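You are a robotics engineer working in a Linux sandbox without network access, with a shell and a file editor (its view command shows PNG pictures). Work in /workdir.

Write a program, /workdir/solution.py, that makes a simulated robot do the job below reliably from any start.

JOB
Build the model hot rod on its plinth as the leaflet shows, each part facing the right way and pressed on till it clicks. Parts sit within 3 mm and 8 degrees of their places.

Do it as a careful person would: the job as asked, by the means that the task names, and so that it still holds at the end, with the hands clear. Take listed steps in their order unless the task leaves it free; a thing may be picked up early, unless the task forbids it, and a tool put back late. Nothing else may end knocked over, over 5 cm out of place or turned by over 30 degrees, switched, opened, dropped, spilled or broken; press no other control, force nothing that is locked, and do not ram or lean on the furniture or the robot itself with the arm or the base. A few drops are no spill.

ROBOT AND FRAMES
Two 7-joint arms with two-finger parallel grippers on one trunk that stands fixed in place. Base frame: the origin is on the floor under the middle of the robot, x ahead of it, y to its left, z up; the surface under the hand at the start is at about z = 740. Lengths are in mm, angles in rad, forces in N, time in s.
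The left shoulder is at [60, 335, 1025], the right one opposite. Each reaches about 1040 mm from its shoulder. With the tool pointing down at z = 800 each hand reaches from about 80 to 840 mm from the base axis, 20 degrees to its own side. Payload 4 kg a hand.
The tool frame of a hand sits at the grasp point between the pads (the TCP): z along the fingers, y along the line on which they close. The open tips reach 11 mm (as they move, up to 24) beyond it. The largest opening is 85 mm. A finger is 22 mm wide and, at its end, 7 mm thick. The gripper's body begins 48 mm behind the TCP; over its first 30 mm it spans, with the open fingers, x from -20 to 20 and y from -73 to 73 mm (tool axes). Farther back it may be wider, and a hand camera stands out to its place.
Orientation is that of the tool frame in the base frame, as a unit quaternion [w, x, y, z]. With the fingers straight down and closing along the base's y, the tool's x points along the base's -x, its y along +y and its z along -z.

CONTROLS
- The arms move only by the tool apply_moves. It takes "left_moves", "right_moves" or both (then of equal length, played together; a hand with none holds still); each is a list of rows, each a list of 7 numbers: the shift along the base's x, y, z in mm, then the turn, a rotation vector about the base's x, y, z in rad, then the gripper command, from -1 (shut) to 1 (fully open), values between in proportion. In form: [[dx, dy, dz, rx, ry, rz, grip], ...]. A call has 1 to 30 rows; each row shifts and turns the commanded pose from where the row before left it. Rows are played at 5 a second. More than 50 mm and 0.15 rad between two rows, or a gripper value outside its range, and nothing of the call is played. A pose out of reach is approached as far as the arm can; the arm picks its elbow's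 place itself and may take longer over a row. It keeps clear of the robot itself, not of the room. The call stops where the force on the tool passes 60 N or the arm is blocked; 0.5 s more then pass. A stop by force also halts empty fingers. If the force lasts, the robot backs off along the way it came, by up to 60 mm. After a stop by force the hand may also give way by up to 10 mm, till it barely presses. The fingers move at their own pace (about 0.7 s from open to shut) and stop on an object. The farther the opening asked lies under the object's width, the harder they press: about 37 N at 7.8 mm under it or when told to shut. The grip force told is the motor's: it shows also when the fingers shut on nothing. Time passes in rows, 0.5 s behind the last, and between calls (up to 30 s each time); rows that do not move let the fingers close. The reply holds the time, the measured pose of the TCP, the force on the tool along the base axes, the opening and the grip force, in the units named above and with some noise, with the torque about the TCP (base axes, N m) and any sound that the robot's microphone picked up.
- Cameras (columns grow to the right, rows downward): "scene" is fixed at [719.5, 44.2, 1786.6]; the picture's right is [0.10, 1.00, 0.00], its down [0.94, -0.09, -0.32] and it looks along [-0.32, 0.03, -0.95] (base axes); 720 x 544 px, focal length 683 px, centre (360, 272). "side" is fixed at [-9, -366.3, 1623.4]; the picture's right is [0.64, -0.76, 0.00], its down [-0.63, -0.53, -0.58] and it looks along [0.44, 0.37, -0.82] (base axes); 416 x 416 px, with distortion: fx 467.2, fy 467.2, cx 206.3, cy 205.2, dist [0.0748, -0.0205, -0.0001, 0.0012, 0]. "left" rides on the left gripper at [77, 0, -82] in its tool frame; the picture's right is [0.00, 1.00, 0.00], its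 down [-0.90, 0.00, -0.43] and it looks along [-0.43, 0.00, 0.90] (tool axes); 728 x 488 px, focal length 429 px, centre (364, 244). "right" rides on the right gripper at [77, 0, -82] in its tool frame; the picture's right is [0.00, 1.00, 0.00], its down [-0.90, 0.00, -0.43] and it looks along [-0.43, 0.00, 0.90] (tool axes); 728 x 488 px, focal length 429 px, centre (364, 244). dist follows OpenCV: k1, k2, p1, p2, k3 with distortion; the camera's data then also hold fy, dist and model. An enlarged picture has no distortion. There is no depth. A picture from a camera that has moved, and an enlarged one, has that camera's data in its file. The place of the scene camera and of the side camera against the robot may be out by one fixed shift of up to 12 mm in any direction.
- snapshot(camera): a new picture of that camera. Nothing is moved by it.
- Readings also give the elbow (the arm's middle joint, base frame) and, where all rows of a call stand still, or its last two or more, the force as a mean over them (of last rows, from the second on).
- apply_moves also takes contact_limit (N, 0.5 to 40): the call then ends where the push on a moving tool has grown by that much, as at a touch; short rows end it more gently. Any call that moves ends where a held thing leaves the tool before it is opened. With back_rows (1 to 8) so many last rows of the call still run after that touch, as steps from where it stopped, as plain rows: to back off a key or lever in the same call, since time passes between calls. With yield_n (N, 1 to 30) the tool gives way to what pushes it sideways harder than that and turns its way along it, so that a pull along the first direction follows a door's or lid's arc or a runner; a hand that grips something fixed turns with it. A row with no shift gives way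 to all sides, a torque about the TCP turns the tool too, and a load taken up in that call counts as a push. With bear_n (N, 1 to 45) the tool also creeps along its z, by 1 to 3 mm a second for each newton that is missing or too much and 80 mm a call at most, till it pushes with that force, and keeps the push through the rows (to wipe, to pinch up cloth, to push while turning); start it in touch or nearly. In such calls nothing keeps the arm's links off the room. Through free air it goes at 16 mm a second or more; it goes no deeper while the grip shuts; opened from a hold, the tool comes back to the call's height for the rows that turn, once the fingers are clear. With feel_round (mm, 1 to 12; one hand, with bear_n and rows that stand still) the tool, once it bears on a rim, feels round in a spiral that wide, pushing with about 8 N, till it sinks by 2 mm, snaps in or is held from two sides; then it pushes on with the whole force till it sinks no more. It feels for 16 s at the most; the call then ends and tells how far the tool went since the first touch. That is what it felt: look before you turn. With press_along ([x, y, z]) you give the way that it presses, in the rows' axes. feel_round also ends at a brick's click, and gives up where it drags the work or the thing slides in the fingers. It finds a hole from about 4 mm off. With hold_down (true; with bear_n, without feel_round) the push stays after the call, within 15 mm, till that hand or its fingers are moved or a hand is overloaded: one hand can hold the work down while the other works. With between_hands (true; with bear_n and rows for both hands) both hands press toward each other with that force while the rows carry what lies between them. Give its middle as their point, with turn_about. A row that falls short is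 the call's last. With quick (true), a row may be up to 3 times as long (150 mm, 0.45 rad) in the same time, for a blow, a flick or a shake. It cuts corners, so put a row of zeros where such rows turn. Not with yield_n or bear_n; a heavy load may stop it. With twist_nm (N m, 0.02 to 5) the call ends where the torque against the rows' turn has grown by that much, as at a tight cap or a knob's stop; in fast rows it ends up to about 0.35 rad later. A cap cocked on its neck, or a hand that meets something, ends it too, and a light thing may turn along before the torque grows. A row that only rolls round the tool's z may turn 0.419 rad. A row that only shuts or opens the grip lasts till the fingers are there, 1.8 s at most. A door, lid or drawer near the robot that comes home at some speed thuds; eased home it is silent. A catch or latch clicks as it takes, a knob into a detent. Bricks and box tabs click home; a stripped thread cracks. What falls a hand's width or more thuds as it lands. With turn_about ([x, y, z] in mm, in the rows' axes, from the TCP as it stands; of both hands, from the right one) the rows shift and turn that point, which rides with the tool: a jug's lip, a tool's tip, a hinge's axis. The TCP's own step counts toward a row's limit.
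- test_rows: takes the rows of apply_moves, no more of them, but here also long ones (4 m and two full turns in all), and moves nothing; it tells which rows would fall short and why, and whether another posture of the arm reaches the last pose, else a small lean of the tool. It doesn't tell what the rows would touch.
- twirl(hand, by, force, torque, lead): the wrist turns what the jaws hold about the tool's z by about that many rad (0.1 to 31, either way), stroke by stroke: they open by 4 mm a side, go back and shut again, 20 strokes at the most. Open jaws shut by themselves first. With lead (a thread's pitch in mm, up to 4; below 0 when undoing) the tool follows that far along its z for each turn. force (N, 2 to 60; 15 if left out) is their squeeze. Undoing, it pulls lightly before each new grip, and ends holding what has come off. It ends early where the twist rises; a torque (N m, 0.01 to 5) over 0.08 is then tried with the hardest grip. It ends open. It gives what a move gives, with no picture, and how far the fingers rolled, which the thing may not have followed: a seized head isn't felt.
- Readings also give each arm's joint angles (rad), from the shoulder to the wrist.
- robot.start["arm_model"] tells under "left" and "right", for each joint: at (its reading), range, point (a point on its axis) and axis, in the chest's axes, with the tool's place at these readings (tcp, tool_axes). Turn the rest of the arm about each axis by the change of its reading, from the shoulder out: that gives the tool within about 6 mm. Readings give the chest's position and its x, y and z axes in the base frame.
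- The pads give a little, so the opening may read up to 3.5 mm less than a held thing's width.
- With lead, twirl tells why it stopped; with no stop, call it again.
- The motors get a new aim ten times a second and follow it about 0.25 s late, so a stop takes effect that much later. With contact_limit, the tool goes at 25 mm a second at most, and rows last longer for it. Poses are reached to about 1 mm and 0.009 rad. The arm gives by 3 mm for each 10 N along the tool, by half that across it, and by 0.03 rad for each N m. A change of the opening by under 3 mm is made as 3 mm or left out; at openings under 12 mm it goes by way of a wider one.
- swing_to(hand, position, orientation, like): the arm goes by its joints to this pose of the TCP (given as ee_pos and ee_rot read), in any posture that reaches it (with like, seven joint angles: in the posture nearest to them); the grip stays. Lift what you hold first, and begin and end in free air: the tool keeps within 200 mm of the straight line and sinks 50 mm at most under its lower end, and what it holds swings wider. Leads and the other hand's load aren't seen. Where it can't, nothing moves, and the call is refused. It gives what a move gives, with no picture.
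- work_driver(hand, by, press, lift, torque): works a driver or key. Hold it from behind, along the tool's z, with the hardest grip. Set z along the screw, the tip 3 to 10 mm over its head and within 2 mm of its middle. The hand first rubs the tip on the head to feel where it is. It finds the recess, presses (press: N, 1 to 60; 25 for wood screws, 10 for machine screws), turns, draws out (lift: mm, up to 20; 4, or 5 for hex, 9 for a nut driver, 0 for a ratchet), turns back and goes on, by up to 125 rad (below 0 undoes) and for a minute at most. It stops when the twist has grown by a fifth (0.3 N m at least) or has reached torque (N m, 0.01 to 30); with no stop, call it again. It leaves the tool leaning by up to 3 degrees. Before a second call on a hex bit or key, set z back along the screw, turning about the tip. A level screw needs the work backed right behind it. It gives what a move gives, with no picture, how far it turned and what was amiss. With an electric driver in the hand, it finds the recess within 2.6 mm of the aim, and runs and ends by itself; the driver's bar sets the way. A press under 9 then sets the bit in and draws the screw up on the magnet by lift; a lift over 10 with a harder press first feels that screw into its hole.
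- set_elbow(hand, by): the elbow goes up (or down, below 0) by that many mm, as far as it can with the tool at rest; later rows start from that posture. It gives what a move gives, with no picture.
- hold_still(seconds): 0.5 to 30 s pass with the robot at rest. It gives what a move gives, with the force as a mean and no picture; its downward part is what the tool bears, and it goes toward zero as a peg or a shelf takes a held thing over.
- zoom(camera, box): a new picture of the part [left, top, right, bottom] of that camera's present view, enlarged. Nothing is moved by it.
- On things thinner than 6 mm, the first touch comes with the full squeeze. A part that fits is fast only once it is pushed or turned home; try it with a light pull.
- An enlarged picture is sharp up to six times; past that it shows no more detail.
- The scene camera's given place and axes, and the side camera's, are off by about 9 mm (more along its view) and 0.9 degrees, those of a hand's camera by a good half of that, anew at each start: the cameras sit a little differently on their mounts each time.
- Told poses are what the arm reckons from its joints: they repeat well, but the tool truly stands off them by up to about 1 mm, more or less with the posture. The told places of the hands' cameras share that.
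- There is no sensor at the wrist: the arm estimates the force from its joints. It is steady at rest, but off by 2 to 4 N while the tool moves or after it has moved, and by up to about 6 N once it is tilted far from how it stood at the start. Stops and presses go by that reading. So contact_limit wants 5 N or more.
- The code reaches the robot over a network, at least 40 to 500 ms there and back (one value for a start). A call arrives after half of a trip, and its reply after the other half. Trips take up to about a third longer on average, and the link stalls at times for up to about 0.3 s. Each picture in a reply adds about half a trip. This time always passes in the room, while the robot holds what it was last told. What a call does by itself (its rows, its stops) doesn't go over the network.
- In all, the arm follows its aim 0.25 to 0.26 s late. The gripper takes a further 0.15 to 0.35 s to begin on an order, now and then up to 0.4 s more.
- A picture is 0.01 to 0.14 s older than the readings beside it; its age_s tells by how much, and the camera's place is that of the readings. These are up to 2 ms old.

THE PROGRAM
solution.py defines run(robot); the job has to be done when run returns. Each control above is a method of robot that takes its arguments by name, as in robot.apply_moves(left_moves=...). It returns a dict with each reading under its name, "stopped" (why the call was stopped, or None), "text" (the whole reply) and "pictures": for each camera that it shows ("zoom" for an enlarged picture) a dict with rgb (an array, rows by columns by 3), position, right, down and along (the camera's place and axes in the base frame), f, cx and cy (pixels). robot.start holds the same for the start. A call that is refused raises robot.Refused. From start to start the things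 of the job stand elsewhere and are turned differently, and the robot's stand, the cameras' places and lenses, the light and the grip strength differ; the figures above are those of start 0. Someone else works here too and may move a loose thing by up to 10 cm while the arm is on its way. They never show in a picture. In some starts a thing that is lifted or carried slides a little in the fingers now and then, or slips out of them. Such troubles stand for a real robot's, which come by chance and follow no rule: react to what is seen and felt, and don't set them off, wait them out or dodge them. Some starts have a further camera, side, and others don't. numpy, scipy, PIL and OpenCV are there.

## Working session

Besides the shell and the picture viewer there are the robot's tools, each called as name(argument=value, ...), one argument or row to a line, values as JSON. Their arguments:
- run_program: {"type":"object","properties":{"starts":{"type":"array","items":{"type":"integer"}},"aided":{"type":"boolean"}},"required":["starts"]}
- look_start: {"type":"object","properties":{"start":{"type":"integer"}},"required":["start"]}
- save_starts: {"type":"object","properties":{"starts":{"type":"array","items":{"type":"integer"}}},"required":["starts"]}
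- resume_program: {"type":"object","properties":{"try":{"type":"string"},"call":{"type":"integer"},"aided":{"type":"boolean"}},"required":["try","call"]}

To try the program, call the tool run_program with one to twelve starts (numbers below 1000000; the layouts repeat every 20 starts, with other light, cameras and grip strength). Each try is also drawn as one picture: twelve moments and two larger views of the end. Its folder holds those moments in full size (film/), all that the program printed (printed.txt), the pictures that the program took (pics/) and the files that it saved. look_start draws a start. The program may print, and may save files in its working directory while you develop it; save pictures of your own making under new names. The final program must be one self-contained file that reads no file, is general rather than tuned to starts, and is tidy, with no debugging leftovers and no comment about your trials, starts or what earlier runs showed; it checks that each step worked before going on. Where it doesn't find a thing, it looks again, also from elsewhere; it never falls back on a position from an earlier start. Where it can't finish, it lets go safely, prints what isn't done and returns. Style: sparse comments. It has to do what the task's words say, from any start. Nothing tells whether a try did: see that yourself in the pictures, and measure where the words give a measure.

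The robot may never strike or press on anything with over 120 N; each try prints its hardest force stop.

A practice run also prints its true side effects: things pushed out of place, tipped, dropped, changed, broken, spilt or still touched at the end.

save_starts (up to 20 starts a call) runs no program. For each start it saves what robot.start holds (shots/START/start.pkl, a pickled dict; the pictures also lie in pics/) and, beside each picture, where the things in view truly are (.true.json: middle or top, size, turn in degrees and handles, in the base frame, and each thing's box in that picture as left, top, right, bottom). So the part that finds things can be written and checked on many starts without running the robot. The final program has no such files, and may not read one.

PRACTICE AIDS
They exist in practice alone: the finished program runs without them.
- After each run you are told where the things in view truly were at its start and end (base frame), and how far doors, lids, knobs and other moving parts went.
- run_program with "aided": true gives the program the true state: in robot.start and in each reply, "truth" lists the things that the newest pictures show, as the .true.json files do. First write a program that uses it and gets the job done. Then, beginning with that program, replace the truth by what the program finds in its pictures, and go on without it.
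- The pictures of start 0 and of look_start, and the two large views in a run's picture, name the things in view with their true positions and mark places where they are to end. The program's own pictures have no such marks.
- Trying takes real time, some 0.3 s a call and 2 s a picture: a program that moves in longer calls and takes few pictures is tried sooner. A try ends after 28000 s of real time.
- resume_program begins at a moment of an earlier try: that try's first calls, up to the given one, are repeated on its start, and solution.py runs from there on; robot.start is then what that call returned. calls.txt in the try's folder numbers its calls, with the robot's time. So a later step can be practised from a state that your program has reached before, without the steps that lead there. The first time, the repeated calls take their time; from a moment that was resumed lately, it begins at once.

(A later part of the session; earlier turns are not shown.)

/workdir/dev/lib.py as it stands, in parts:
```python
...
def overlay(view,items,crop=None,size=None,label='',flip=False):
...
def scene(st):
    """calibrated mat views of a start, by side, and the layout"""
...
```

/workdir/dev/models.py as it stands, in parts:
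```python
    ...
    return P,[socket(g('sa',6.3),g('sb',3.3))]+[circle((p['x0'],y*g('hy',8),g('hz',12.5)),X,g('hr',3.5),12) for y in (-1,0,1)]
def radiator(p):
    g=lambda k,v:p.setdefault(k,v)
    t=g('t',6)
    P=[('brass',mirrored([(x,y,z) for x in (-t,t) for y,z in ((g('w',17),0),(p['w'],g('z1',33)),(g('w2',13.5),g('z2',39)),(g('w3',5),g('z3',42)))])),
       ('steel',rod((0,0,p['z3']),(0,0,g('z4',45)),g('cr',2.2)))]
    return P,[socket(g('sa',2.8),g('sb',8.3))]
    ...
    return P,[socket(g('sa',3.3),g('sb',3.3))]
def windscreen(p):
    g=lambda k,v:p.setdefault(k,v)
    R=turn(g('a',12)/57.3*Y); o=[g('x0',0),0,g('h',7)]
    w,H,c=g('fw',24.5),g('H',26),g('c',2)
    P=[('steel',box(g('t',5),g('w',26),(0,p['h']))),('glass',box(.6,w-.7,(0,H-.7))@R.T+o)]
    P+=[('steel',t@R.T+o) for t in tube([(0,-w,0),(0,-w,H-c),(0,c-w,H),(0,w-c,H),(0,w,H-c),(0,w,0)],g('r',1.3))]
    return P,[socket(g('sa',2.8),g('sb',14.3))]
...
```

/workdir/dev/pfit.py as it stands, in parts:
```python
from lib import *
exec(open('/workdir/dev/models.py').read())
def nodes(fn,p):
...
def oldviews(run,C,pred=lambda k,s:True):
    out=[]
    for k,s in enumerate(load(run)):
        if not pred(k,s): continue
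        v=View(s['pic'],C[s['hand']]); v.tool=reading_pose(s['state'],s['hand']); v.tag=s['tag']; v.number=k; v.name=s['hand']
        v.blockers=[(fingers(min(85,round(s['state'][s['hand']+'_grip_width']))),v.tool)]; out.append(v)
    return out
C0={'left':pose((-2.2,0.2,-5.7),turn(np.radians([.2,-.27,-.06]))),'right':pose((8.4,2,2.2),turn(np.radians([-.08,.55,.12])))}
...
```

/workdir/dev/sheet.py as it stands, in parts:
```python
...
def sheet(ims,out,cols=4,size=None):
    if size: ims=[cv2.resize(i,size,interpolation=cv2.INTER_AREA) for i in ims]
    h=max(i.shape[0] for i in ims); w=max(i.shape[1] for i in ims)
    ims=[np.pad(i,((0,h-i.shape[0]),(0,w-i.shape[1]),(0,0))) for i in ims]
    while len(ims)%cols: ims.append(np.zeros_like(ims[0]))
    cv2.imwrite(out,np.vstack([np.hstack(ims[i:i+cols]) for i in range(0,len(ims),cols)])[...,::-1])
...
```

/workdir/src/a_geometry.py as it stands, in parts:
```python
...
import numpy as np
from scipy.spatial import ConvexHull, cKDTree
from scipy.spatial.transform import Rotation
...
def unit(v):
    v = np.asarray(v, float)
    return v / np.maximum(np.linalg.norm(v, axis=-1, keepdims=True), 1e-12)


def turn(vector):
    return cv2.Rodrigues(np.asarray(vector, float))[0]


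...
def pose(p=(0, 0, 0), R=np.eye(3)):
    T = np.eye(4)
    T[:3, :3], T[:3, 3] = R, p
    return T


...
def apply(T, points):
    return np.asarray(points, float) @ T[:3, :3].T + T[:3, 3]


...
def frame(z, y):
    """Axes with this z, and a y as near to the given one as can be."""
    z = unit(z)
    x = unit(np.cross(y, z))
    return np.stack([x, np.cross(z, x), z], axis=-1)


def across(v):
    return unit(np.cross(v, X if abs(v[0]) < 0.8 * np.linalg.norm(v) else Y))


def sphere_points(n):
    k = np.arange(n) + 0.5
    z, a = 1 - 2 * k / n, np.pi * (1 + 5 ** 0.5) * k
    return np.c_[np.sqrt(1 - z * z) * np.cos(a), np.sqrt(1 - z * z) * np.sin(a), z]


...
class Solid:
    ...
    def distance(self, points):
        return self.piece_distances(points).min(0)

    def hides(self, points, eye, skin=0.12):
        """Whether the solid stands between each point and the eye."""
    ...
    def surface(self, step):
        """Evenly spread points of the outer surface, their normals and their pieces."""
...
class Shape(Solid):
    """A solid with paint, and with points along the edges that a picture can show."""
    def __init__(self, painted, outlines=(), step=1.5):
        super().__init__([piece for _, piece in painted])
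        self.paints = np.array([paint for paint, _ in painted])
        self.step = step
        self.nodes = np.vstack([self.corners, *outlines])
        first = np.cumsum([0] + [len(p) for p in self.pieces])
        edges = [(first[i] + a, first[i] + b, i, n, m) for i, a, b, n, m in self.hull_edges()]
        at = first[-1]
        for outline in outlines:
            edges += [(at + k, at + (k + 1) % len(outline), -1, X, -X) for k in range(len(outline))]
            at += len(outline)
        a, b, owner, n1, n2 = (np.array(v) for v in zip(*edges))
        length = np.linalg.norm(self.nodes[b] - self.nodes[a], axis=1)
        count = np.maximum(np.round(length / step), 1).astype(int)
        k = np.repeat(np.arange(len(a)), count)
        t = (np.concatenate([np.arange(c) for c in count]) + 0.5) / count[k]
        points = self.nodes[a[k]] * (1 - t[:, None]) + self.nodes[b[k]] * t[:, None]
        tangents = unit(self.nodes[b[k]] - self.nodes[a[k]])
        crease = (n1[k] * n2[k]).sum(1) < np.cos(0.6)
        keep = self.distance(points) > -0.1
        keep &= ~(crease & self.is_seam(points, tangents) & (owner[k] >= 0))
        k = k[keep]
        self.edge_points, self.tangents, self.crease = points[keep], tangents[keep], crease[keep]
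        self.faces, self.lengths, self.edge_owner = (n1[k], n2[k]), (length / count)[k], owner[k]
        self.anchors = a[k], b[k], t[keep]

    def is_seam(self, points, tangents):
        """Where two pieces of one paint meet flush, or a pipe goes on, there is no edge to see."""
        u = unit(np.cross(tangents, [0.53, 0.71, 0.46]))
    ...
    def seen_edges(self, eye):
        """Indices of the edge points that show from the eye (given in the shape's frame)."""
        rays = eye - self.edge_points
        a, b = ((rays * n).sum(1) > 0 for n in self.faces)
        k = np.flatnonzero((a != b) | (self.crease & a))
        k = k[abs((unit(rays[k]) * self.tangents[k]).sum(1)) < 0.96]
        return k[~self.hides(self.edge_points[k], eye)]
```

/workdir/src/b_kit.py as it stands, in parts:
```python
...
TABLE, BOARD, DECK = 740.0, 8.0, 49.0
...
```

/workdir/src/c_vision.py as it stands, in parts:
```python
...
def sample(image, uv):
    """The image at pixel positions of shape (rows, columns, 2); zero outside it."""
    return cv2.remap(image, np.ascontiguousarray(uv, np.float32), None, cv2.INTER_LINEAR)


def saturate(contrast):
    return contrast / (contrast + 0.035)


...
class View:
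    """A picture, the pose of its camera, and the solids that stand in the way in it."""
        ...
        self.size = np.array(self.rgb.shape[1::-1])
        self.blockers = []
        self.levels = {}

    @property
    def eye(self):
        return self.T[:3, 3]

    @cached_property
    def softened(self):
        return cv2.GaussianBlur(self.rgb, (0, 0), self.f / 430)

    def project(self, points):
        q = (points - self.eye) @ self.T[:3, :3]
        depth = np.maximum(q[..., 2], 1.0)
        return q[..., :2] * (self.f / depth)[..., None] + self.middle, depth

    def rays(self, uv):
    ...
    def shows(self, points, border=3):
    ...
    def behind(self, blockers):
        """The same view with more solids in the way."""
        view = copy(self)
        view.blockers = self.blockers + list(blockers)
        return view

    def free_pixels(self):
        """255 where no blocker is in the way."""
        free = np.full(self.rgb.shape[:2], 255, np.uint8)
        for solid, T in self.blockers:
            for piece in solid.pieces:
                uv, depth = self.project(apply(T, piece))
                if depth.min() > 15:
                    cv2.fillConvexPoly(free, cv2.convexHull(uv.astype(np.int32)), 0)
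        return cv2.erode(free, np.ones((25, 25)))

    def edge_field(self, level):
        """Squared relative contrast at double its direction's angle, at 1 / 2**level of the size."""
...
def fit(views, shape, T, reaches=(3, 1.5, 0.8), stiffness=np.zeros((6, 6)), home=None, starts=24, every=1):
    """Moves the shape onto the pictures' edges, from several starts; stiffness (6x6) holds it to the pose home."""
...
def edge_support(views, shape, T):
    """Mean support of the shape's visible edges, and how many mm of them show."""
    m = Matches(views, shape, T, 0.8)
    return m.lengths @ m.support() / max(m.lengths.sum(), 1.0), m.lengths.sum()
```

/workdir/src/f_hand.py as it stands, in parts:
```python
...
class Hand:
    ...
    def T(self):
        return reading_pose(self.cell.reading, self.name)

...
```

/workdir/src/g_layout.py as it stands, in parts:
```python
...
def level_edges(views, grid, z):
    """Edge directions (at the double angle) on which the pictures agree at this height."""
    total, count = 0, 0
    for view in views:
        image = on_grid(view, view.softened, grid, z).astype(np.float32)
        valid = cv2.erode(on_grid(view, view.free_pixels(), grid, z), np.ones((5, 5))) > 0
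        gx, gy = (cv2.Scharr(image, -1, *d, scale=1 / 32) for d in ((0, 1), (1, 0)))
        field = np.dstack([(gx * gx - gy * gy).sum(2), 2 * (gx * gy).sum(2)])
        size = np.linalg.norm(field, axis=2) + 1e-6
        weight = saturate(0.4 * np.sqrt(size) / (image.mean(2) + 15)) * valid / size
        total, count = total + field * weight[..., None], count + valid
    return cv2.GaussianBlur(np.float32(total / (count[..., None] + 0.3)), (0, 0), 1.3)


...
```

View /workdir/pics/s.png

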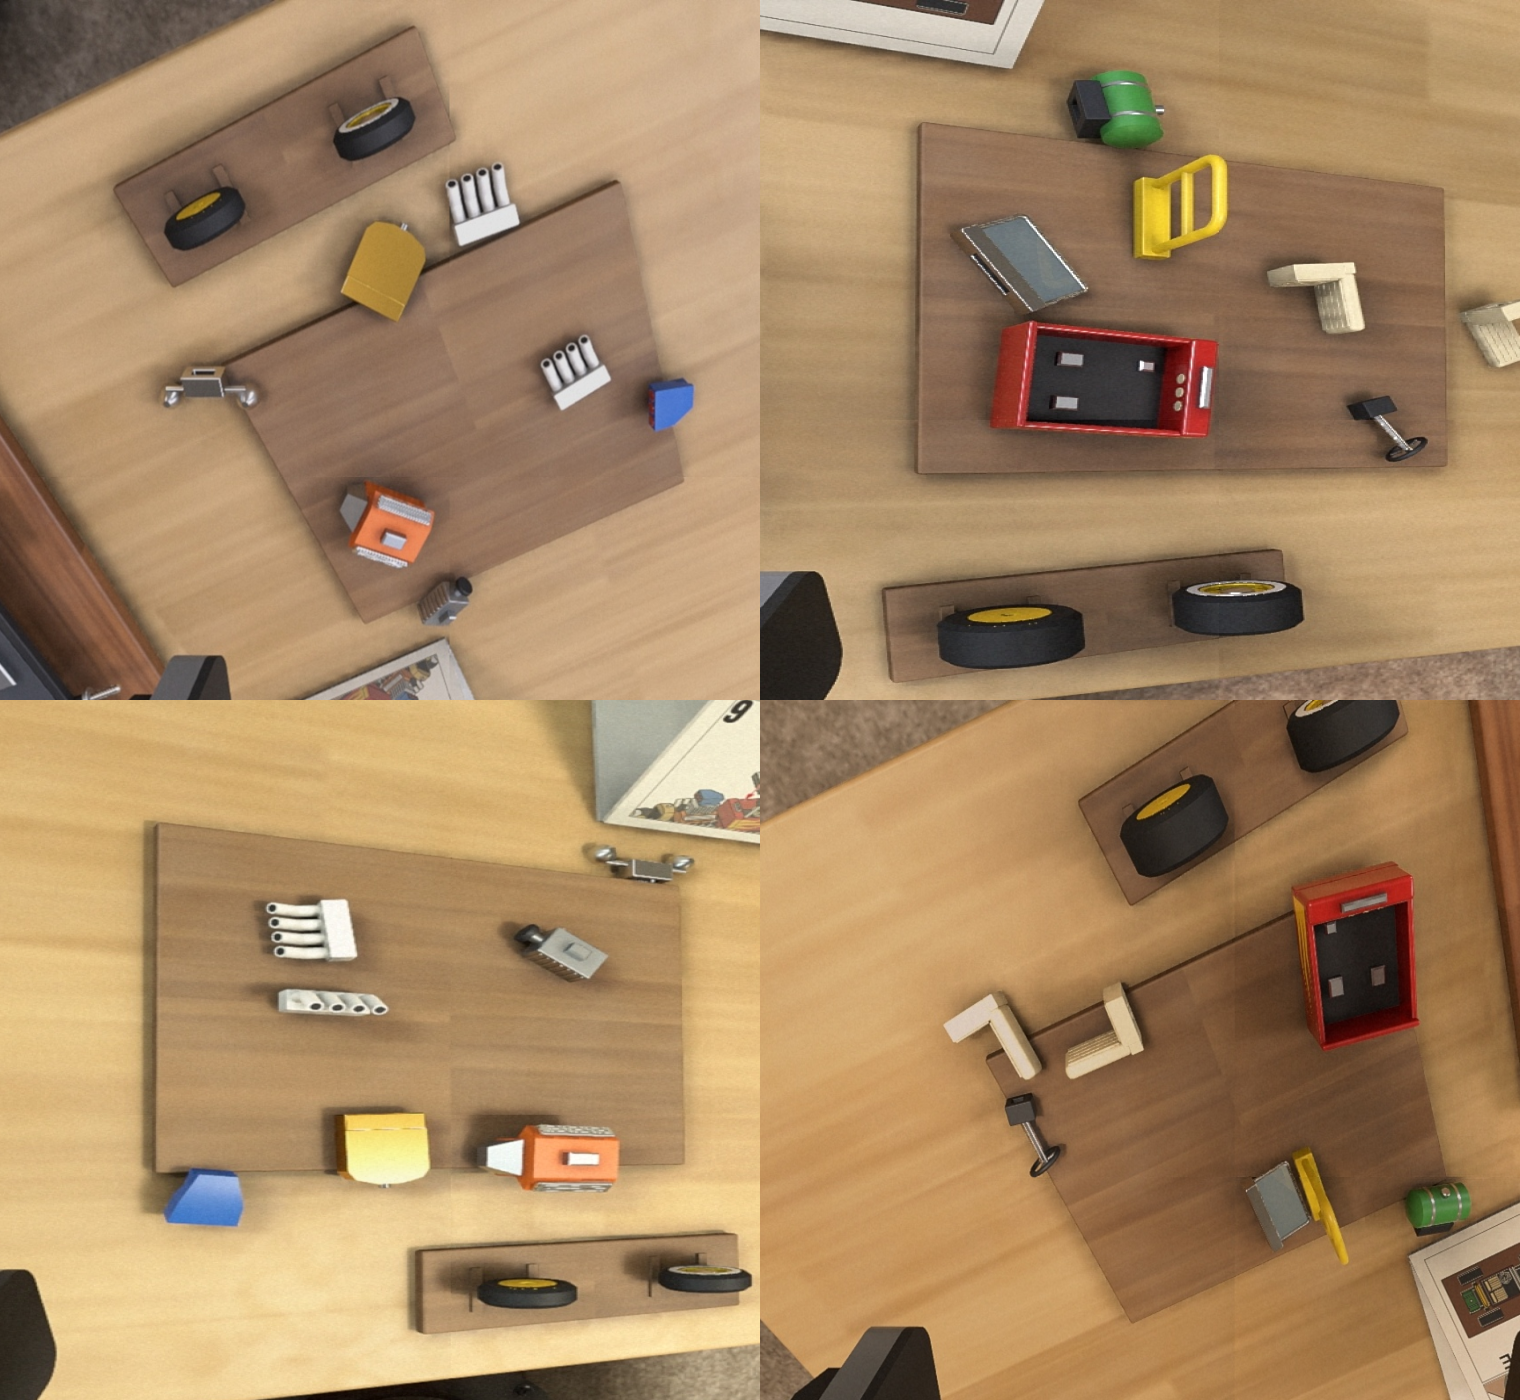

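```bash
cd /workdir; cat > src/g_search.py <<'EOF'


# ---------------------------------------------------------------- finding the parts

SIGHTS = sphere_points(240)
BEARINGS = np.arange(8) * np.pi / 8


def upright_on(ups, count):
    """All turns, count for each, that bring these directions of a part upward."""
    spins = np.array([turn(a * Z) for a in np.arange(count) * 2 * np.pi / count])
    return (spins[None] @ np.array([frame(up, across(up)).T for up in ups])[:, None]).reshape(-1, 3, 3)


def resting_faces(shape):
    """The part's upward direction in each stable way of lying, and the angle at which it would topple."""
    inner = np.random.default_rng(0).uniform(shape.low, shape.high, (20000, 3))
    weight = inner[shape.distance(inner) < 0].mean(0)
    hull, found = ConvexHull(shape.corners), []
    sides = np.diff(shape.corners[hull.simplices], axis=1)
    for plane in hull.equations[np.argsort(-np.linalg.norm(np.cross(sides[:, 0], sides[:, 1]), axis=1))]:
        if all(plane[:3] @ up > -0.985 for up, _ in found):
            local = (shape.corners - weight) @ frame(plane[:3], across(plane[:3]))
            height = local[:, 2].max()
            margin = -ConvexHull(local[local[:, 2] > height - 0.15, :2], qhull_options='QJ').equations[:, 2].max()
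            if margin > 0.3:
                found.append((-plane[:3], np.arctan2(margin, height)))
    return found


class Templates:
    """What a shape shows from each of many directions, as a fixed number of edge and surface points."""
    EDGES, SPOTS = 64, 24

    def __init__(self, shape):
        self.shape = shape
        edges, spots, self.weights = [], [], []
        for sight in SIGHTS:
            eye = shape.centre + 400 * sight
            k = shape.seen_edges(eye)
            lengths = np.cumsum(shape.lengths[k] * np.linalg.norm(np.cross(shape.tangents[k], sight), axis=1))
            edges.append(k[np.searchsorted(lengths, (np.arange(self.EDGES) + 0.5) / self.EDGES * lengths[-1])])
            k, areas = shape.seen_spots(eye)
            areas = np.cumsum(areas)
            spots.append(k[np.searchsorted(areas, (np.arange(self.SPOTS) + 0.5) / self.SPOTS * areas[-1])])
            self.weights.append(np.r_[[lengths[-1] / self.EDGES] * self.EDGES,
                                      [COLOUR_WEIGHT * areas[-1] / self.SPOTS] * self.SPOTS])
        self.points = np.float32(np.hstack([shape.edge_points[edges], shape.spots[spots]]) - shape.centre)
        self.tangents, self.weights = np.float32(shape.tangents[edges]), np.float32(self.weights)
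        self.paints, layers = np.unique(shape.spot_paints[spots], return_inverse=True)
        self.layers = layers.reshape(len(SIGHTS), -1) + len(BEARINGS)

    def evidence(self, view, uv, pixels, reach):
        """Layers of the picture round uv, in cells: edges by their bearing, then the paints."""
        steps = (np.arange(4 * reach + 2) - 2 * reach - 0.5) * pixels / 2
        at = uv + np.stack(np.meshgrid(steps, steps), -1)
        level = int(np.clip(np.log2(pixels / 1.7), 0, 3))
        field = sample(view.edge_field(level), at / 2 ** level)
        size = np.linalg.norm(field, axis=2, keepdims=True) + 1e-9
        agree = np.maximum(-field @ np.float32([np.cos(2 * BEARINGS), np.sin(2 * BEARINGS)]) / size, 0)
        edges = cv2.dilate(saturate(np.sqrt(size)) * agree ** 2, np.ones((3, 3)))
        edges -= 0.2 + 0.4 * cv2.blur(edges.mean(2), (7, 7))[..., None]
        colours = sample(view.colours, at)
        layers = np.dstack([edges] + [paint_evidence(colours, paint) for paint in self.paints])
        layers *= sample(view.free, at)[..., None] / 255
        return layers.reshape(2 * reach + 1, 2, 2 * reach + 1, 2, -1).mean((1, 3)).transpose(2, 0, 1)

    def scores(self, view, place, turns, heights, moves, cell):
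        """The evidence in one view for each turn of the shape, at each move from the place."""
        uv, depth = view.project(place)
        pixels = cell * view.f / depth
        to_cells = (view.project(place + np.eye(3))[0] - uv) / pixels
        sight = (unit(view.eye - place) @ turns @ SIGHTS.T).argmax(1)
        carry = np.float32(turns.transpose(0, 2, 1) @ to_cells)
        cells = np.rint(self.points[sight] @ carry + np.float32(heights[:, None, None] * to_cells[2])).astype(int)
        along = self.tangents[sight] @ carry
        bearing = np.rint(np.arctan2(along[..., 1], along[..., 0]) / BEARINGS[1]).astype(int) % len(BEARINGS)
        shifts, which = np.unique(np.rint(moves @ to_cells).astype(int), axis=0, return_inverse=True)
        reach = abs(cells).max() + abs(shifts).max()
        width = 2 * reach + 1
        index = (np.hstack([bearing, self.layers[sight]]) * width + cells[..., 1] + reach) * width + cells[..., 0] + reach
        used = np.zeros((len(BEARINGS) + len(self.paints)) * width ** 2, bool)
        used[index] = True
        table = np.float32(self.evidence(view, uv, pixels, reach)).ravel()[np.flatnonzero(used)[:, None] + shifts @ [1, width]]
        rows = np.arange(len(turns) + 1) * index.shape[1]
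        matrix = csr_matrix((self.weights[sight].ravel(), (np.cumsum(used) - 1)[index].ravel(), rows),
                            (len(turns), len(table)))
        return (matrix @ table)[:, which.ravel()]

    def search(self, views, xy, turns, floors, count):
        """The likeliest distinct poses near a spot of the table, each with its score."""
        shape = self.shape
        cell = shape.radius / 11
        corners = shape.corners[ConvexHull(shape.corners).vertices] - shape.centre
        heights = -(turns[:, 2] @ corners.T).min(1) - 10
        place = np.r_[xy, TABLE + 10]
        moves = np.array([(i * cell, j * cell, floor - TABLE) for i in range(-8, 9) for j in range(-8, 9)
                          for floor in floors if i * i + j * j <= 68])
        total = np.zeros((len(turns), len(moves)), np.float32)
        for view in views:
            total += self.scores(view, place, turns, heights, moves, cell) / len(views)
            keep = np.argsort(-total.max(1))[:max(len(turns) // 4, 400)]
            total, turns, heights = total[keep], turns[keep], heights[keep]
        found = []
        for scores, R, height in zip(total, turns, heights):
            if all(np.trace(T[:3, :3].T @ R) < 1 + 2 * np.cos(0.4) for _, T in found):
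                found.append((scores.max(), pose(place + moves[scores.argmax()] + height * Z - R @ shape.centre, R)))
                if len(found) == count:
                    break
        return found
EOF
python3 - <<'EOF'
def sub(f,a,b):
    s=open(f).read(); assert a in s,(f,a); open(f,'w').write(s.replace(a,b))
f='/workdir/src/a_geometry.py'
sub(f,'from scipy.spatial import ConvexHull','from scipy.sparse import csr_matrix\nfrom scipy.spatial import ConvexHull')
sub(f,'''        self.anchors = a[k], b[k], t[keep]
''','''        self.anchors = a[k], b[k], t[keep]
        self.spots, self.spot_normals, owners = self.surface(1.3 * step)
        self.spot_paints = self.paints[owners]
''')
s=open(f).read()
s+='''
    def seen_spots(self, eye):
        """Indices of the surface points that show from the eye, and the area that each stands for."""
        facing = (unit(eye - self.spots) * self.spot_normals).sum(1)
        k = np.flatnonzero(facing > 0.1)
        k = k[~self.hides(self.spots[k], eye)]
        return k, facing[k] * (1.15 * self.step) ** 2
'''
open(f,'w').write(s)
f='/workdir/src/c_vision.py'
sub(f,'''        view.blockers = self.blockers + list(blockers)
''','''        view.blockers = self.blockers + list(blockers)
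        view.__dict__.pop('free', None)
''')
sub(f,'''    def free_pixels(self):''','''    @cached_property
    def free(self):''')
sub(f,"return cv2.erode(free, np.ones((25, 25)))","return cv2.erode(free, np.ones((15, 15)))")
sub('/workdir/src/g_layout.py','view.free_pixels()','view.free')
EOF
cat > src/c_zcolour.py <<'EOF'

COLOUR_WEIGHT = 0.0
def paint_evidence(colours, paint): return np.zeros(colours.shape[:2], np.float32)
View.colours = property(lambda self: self.rgb)
EOF
cat > /tmp/t.py <<'EOF'
import sys; sys.path.insert(0,'/workdir/dev')
from pfit import *
NAMES={'narrow wheel':'narrow','wide wheel':'wide','engine block':'engine','ribbed blower':'blower','air scoop':'scoop','radiator':'radiator','headlamp bar':'lamps','exhaust stack':'exhaust','car body':'body','bucket seat':'seat','steering column':'column'}
c=scene(0); V=oldviews('004',C0)+oldviews('005',C0,lambda k,s:64<=k<=76)
print(sorted({(v.tag,sum(u.tag==v.tag for u in V)) for v in V}))
items=[(NAMES[t['name']],t['centre']) for t in c.truth if t['name'] in NAMES]+[('windscreen',(545,-147,755)),('rollbar',(575,-204,775)),('tank',(647,-251,752))]
SH={};TP={};res=[];ims=[]
for n,cen in items:
    t0=time.time()
    if n not in SH: SH[n]=Shape(*globals()[n]({})); TP[n]=Templates(SH[n])
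    sh=SH[n]; t1=time.time()
    vs=[v for v in V if v.f>900 and v.shows(np.array([cen],float),150)[0]]
    ups=[u for u,_ in resting_faces(sh)]
    R=np.vstack([upright_on(ups,42),upright_on(sphere_points(300),30)])
    F=TP[n].search(vs,np.array(cen[:2]),R,(740,748),6); t2=time.time()
    G=[fit(vs,sh,T,(4,2,1)) for _,T in F]; s=[np.prod(np.array(edge_support(vs,sh,T))-[.25,0])/len(vs) for T in G]; T=G[int(np.argmax(s))]
    print(n,len(vs),len(ups),np.array([a for a,_ in F]).round(),np.array(s).round(),(apply(T,sh.centre)-cen).round(1),'%.1f %.1f %.1f'%(t1-t0,t2-t1,time.time()-t2))
    res.append((n,T,[V.index(v) for v in vs])); ims.append(overlay(vs[0],[(sh,T)],1.25,260,n))
pickle.dump(res,open('dev/init0.pkl','wb')); sheet(ims,'pics/s.png',6)
EOF
python3 /tmp/t.py
```

```text
[('air scoop', 4), ('bucket seat', 4), ('car body', 2), ('engine block', 2), ('exhaust stack', 8), ('headlamp bar', 3), ('mat', 2), ('narrow wheel', 4), ('radiator', 4), ('ribbed blower', 3), ('rollbar', 5), ('steering column', 2), ('tank', 3), ('wide wheel', 5), ('windscreen', 5)]
narrow 2 34 [177. 175. 174. 173. 172. 170.] [153. 153. 151. 152. 153. 151.] [ 1.5 -1.8 -1.3] 0.3 0.3 0.3
narrow 2 34 [166. 165. 165. 164. 164. 163.] [114. 114. 114. 114. 112. 114.] [ 1.4 -1.5 -0.3] 0.0 0.3 0.3
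wide 3 34 [234. 233. 230. 226. 220. 220.] [172. 171. 172. 171. 173. 171.] [-0.4 -0.4  0.7] 0.4 0.3 0.5
wide 2 34 [211. 208. 207. 200. 200. 200.] [123. 123. 125. 122. 123. 125.] [-0.6  0.9  0.9] 0.0 0.3 0.3
engine 2 15 [243. 242. 215. 214. 212. 194.] [ 89. 146.  82.  64.  58.  81.] [ 1.4  0.4 -1. ] 0.4 0.3 0.4
blower 3 8 [99. 98. 79. 77. 75. 71.] [97. 72. 46. 48. 67. 48.] [0.1 0.7 0.6] 0.2 0.3 0.4
scoop 4 11 [84. 64. 59. 58. 54. 53.] [51. 54.  6. 11. 50.  1.] [1.  1.  0.7] 0.2 0.2 0.3
radiator 4 8 [99. 87. 83. 77. 75. 75.] [71. 71. 32. 41. 19. 22.] [ 1.  -0.3  1.2] 0.1 0.2 0.4
lamps 3 3 [89. 79. 73. 72. 71. 68.] [72. 48. 10. 10. 61. 13.] [0.7 0.2 0.1] 0.1 0.2 0.3
exhaust 4 7 [98. 85. 69. 69. 68. 68.] [66. 57. 33. 35. 30.  1.] [1.8 0.6 0.7] 0.2 0.2 0.4
exhaust 4 7 [142. 119. 106. 102. 100.  99.] [85. 74. 76. 50. 52. 21.] [0.3 0.1 0.9] 0.0 0.2 0.4
body 2 6 [488. 453. 371. 367. 365. 356.] [243. 134.  98. 106.  66.  83.] [-1.   0.   2.4] 0.4 0.2 0.4
seat 2 5 [165. 135. 132. 129. 126. 115.] [86. 81. 31. 53. 60. 12.] [-2.6 -0.1  0.2] 0.2 0.2 0.3
seat 3 5 [119. 108.  97.  97.  96.  94.] [77. 41. -3. 14. 34. 34.] [-0.9  0.7  0.9] 0.0 0.2 0.4
column 2 10 [82. 74. 72. 67. 67. 64.] [37. 49. 40. 32. 46. 38.] [-0.6 -0.3  2. ] 0.4 0.3 0.2
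windscreen 5 5 [141. 140. 139. 133. 129. 122.] [130. 110. 100.  60.  53.  45.] [ 3.9 13.2 -3.8] 0.3 0.3 0.7
rollbar 5 5 [181. 180. 165. 152. 133. 130.] [118. 106.  26.   9.   3.   1.] [ 8.1 12.5  6.7] 0.4 0.3 0.7
tank 3 16 [110. 104.  91.  91.  90.  84.] [97. 97. 59. 56. 56. 97.] [ 4.2 13.4  1.5] 0.3 0.3 0.4
```

```bash
cd /workdir; ls; wc -l src/*.py dev/*.py; ls runs; cat src/a_geometry.py
```

```text
__pycache__
dev
mk.sh
pics
runs
shots
solution.py
src
start0
  264 src/a_geometry.py
   36 src/b_kit.py
  205 src/c_vision.py
    4 src/c_zcolour.py
   58 src/d_gripper.py
   63 src/e_arm.py
  209 src/f_hand.py
  127 src/g_layout.py
  110 src/g_search.py
   29 src/h_cell.py
   66 src/i_survey.py
   40 dev/ba.py
   76 dev/lib.py
  116 dev/models.py
   19 dev/ortho.py
   47 dev/pfit.py
   14 dev/rec.py
   20 dev/sheet.py
   48 dev/survey_head.py
    9 dev/x1.py
    9 dev/xh.py
 1569 total
002_start0
003_start0
004_start0
005_start0
006_start0
007_start0
008_start0
009_start0
010_start0
010_start6
011_start0
011_start1
011_start2
011_start3
011_start4
011_start7
"""Builds the model hot rod on its plinth, in the order of the leaflet.

Every part is modelled as a union of convex pieces. The hand cameras are calibrated on the
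chassis, parts are located by fitting their edges to several pictures, and a part that lies
the wrong way up is passed from one hand to the other. Lengths are in mm; poses are 4x4.
"""
import itertools
from copy import copy
from functools import cached_property, lru_cache

import cv2
import numpy as np
from scipy.sparse import csr_matrix
from scipy.spatial import ConvexHull, cKDTree
from scipy.spatial.transform import Rotation

X, Y, Z = np.eye(3)
HANDS = ('left', 'right')


# ---------------------------------------------------------------- geometry

def unit(v):
    v = np.asarray(v, float)
    return v / np.maximum(np.linalg.norm(v, axis=-1, keepdims=True), 1e-12)


def turn(vector):
    return cv2.Rodrigues(np.asarray(vector, float))[0]


def turn_vector(R):
    return Rotation.from_matrix(R).as_rotvec()


def pose(p=(0, 0, 0), R=np.eye(3)):
    T = np.eye(4)
    T[:3, :3], T[:3, 3] = R, p
    return T


def inverse(T):
    return pose(-T[:3, :3].T @ T[:3, 3], T[:3, :3].T)


def apply(T, points):
    return np.asarray(points, float) @ T[:3, :3].T + T[:3, 3]


def shifted(T, by):
    return pose(T[:3, 3] + by, T[:3, :3])


def nudged(T, step, pivot):
    """T shifted by step[:3] and turned by step[3:] about the pivot, in the outer frame."""
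    R = turn(step[3:])
    return pose(pivot + step[:3] - R @ pivot, R) @ T


def gap(A, B, point=(0, 0, 0)):
    """Distance at a point of the body, and angle, between two of its poses."""
    cos = (np.trace(A[:3, :3].T @ B[:3, :3]) - 1) / 2
    return np.linalg.norm(apply(A, point) - apply(B, point)), np.arccos(np.clip(cos, -1, 1))


def frame(z, y):
    """Axes with this z, and a y as near to the given one as can be."""
    z = unit(z)
    x = unit(np.cross(y, z))
    return np.stack([x, np.cross(z, x), z], axis=-1)


def across(v):
    return unit(np.cross(v, X if abs(v[0]) < 0.8 * np.linalg.norm(v) else Y))


def sphere_points(n):
    k = np.arange(n) + 0.5
    z, a = 1 - 2 * k / n, np.pi * (1 + 5 ** 0.5) * k
    return np.c_[np.sqrt(1 - z * z) * np.cos(a), np.sqrt(1 - z * z) * np.sin(a), z]


def box(x, y, z):
    """Corners of a box; a single number stands for the span from -it to +it."""
    spans = [(-s, s) if np.isscalar(s) else s for s in (x, y, z)]
    return np.array(list(itertools.product(*spans)), float)


def circle(centre, axis, radius, n=16):
    u = across(axis)
    a = np.arange(n)[:, None] * 2 * np.pi / n
    return np.asarray(centre) + radius * (np.cos(a) * u + np.sin(a) * np.cross(unit(axis), u))


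def lathe(origin, axis, profile, n=16):
    return np.vstack([circle(np.asarray(origin) + at * unit(axis), axis, r, n) for at, r in profile])


def rod(a, b, radius, n=16):
    axis = np.subtract(b, a)
    return lathe(a, axis, [(0, radius), (np.linalg.norm(axis), radius)], n)


def tube(path, radius, n=12):
    """Convex pieces of a pipe with mitred bends."""
    path = np.asarray(path, float)
    way = unit(np.diff(path, axis=0))
    mitres = unit(np.vstack([way[:1], way[:-1] + way[1:], way[-1:]]))
    pieces = []
    for k, along in enumerate(way):
        ring = circle((0, 0, 0), along, radius, n)
        pieces.append(np.vstack([path[j] + ring - np.outer(ring @ mitres[j] / (along @ mitres[j]), along)
                                 for j in (k, k + 1)]))
    return pieces


def mirrored(points):
    """The points (x, y, z) together with (x, -y, z)."""
    points = np.asarray(points, float)
    return np.vstack([points, points * [1, -1, 1]])


def peg(x, y, z, half_x, half_y):
    return np.vstack([box(half_x, half_y, (0, 4.1)), box(half_x - 0.9, half_y - 0.9, (4.1, 5))]) + [x, y, z]


def socket(half_x, half_y):
    return np.array([(half_x, half_y, 0), (-half_x, half_y, 0), (-half_x, -half_y, 0), (half_x, -half_y, 0)])


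class Solid:
    """A union of convex pieces, each given by its corner points."""

    def __init__(self, pieces):
        self.pieces = [np.asarray(p, float) for p in pieces]
        self.hulls = [ConvexHull(p) for p in self.pieces]
        planes = [h.equations[np.unique(h.equations.round(3) + 0.0, axis=0, return_index=True)[1]]
                  for h in self.hulls]
        self.planes = [p.astype(np.float32) for p in planes]
        self.all_planes = np.vstack(self.planes)
        self.starts = np.cumsum([0] + [len(p) for p in planes[:-1]])
        self.corners = np.vstack(self.pieces)
        self.low, self.high = self.corners.min(0), self.corners.max(0)
        self.centre = (self.low + self.high) / 2
        self.radius = np.linalg.norm(self.corners - self.centre, axis=1).max()
        self.middles = np.array([(p.min(0) + p.max(0)) / 2 for p in self.pieces])
        self.radii = np.array([np.linalg.norm(p - m, axis=1).max() for p, m in zip(self.pieces, self.middles)])

    def piece_distances(self, points):
        """For each piece and point, how far outside the point is (below 0 inside)."""
        heights = self.all_planes[:, :3] @ np.asarray(points, np.float32).T + self.all_planes[:, 3:]
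        return np.maximum.reduceat(heights, self.starts, axis=0)

    def distance(self, points):
        return self.piece_distances(points).min(0)

    def hides(self, points, eye, skin=0.12):
        """Whether the solid stands between each point and the eye."""
        rays = eye - points
        to_middles = self.middles - eye
        reach = to_middles @ unit(rays).T
        near = (to_middles ** 2).sum(1)[:, None] - reach ** 2 < self.radii[:, None] ** 2
        hidden = np.zeros(len(points), bool)
        starts, rays = points.astype(np.float32), rays.astype(np.float32)
        for planes, candidates in zip(self.planes, near):
            k = np.flatnonzero(candidates & ~hidden)
            if len(k):
                slope = planes[:, :3] @ rays[k].T + 1e-9
                t = -(planes[:, :3] @ starts[k].T + planes[:, 3:] + skin) / slope
                enter = np.where(slope < 0, t, 0).max(0, initial=0)
                hidden[k] = enter < np.where(slope > 0, t, 1).min(0, initial=1)
        return hidden

    def hull_edges(self):
        """(piece, corner, corner, normal, normal) for each edge of each piece."""
        for i, h in enumerate(self.hulls):
            normals = h.equations[:, :3]
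            for f, k in zip(*np.nonzero(h.neighbors > np.arange(len(normals))[:, None])):
                g = h.neighbors[f, k]
                if normals[f] @ normals[g] < 0.9995:
                    a, b = np.delete(h.simplices[f], k)
                    yield i, a, b, normals[f], normals[g]

    def surface(self, step):
        """Evenly spread points of the outer surface, their normals and their pieces."""
        points, normals, owners = [], [], []
        for i, (h, corners) in enumerate(zip(self.hulls, self.pieces)):
            triangles = corners[h.simplices]
            sides = triangles[:, 1:] - triangles[:, :1]
            area = np.linalg.norm(np.cross(sides[:, 0], sides[:, 1]), axis=1) / 2
            n = int(area.sum() / step ** 2 * 5) + 8
            rng = np.random.default_rng(i)
            f = rng.choice(len(area), n, p=area / area.sum())
            uv = rng.random((n, 2))
            uv = np.where(uv.sum(1, keepdims=True) > 1, 1 - uv, uv)
            points.append(triangles[f, 0] + np.einsum('nk,nkj->nj', uv, sides[f]))
            normals.append(h.equations[f, :3])
            owners.append(np.full(n, i))
        points, normals, owners = np.vstack(points), np.vstack(normals), np.concatenate(owners)
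        keep = thinned(points, step)
        keep = keep[self.distance(points[keep] + 0.1 * normals[keep]) > 0]
        return points[keep], normals[keep], owners[keep]


def thinned(points, step):
    cells = np.floor(points / step).astype(np.int64) + 2 ** 19
    return np.unique(cells @ [2 ** 40, 2 ** 20, 1], return_index=True)[1]


class Shape(Solid):
    """A solid with paint, and with points along the edges that a picture can show."""

    def __init__(self, painted, outlines=(), step=1.5):
        super().__init__([piece for _, piece in painted])
        self.paints = np.array([paint for paint, _ in painted])
        self.step = step
        self.nodes = np.vstack([self.corners, *outlines])
        first = np.cumsum([0] + [len(p) for p in self.pieces])
        edges = [(first[i] + a, first[i] + b, i, n, m) for i, a, b, n, m in self.hull_edges()]
        at = first[-1]
        for outline in outlines:
            edges += [(at + k, at + (k + 1) % len(outline), -1, X, -X) for k in range(len(outline))]
            at += len(outline)
        a, b, owner, n1, n2 = (np.array(v) for v in zip(*edges))
        length = np.linalg.norm(self.nodes[b] - self.nodes[a], axis=1)
        count = np.maximum(np.round(length / step), 1).astype(int)
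        k = np.repeat(np.arange(len(a)), count)
        t = (np.concatenate([np.arange(c) for c in count]) + 0.5) / count[k]
        points = self.nodes[a[k]] * (1 - t[:, None]) + self.nodes[b[k]] * t[:, None]
        tangents = unit(self.nodes[b[k]] - self.nodes[a[k]])
        crease = (n1[k] * n2[k]).sum(1) < np.cos(0.6)
        keep = self.distance(points) > -0.1
        keep &= ~(crease & self.is_seam(points, tangents) & (owner[k] >= 0))
        k = k[keep]
        self.edge_points, self.tangents, self.crease = points[keep], tangents[keep], crease[keep]
        self.faces, self.lengths, self.edge_owner = (n1[k], n2[k]), (length / count)[k], owner[k]
        self.anchors = a[k], b[k], t[keep]
        self.spots, self.spot_normals, owners = self.surface(1.3 * step)
        self.spot_paints = self.paints[owners]

    def is_seam(self, points, tangents):
        """Where two pieces of one paint meet flush, or a pipe goes on, there is no edge to see."""
        u = unit(np.cross(tangents, [0.53, 0.71, 0.46]))
        v = np.cross(tangents, u)
        inside = np.array([self.piece_distances(points + 0.2 * (np.cos(a) * u + np.sin(a) * v)) < 0
                           for a in np.arange(12) * np.pi / 6])
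        touched, filled = inside.any(0), inside.any(1).sum(0)
        paints = sum(touched[self.paints == paint].any(0).astype(int) for paint in set(self.paints))
        return (filled == 12) | ((touched.sum(0) > 1) & (abs(filled - 6) <= 1) & (paints == 1))

    def seen_edges(self, eye):
        """Indices of the edge points that show from the eye (given in the shape's frame)."""
        rays = eye - self.edge_points
        a, b = ((rays * n).sum(1) > 0 for n in self.faces)
        k = np.flatnonzero((a != b) | (self.crease & a))
        k = k[abs((unit(rays[k]) * self.tangents[k]).sum(1)) < 0.96]
        return k[~self.hides(self.edge_points[k], eye)]

    def seen_spots(self, eye):
        """Indices of the surface points that show from the eye, and the area that each stands for."""
        facing = (unit(eye - self.spots) * self.spot_normals).sum(1)
        k = np.flatnonzero(facing > 0.1)
        k = k[~self.hides(self.spots[k], eye)]
        return k, facing[k] * (1.15 * self.step) ** 2
```

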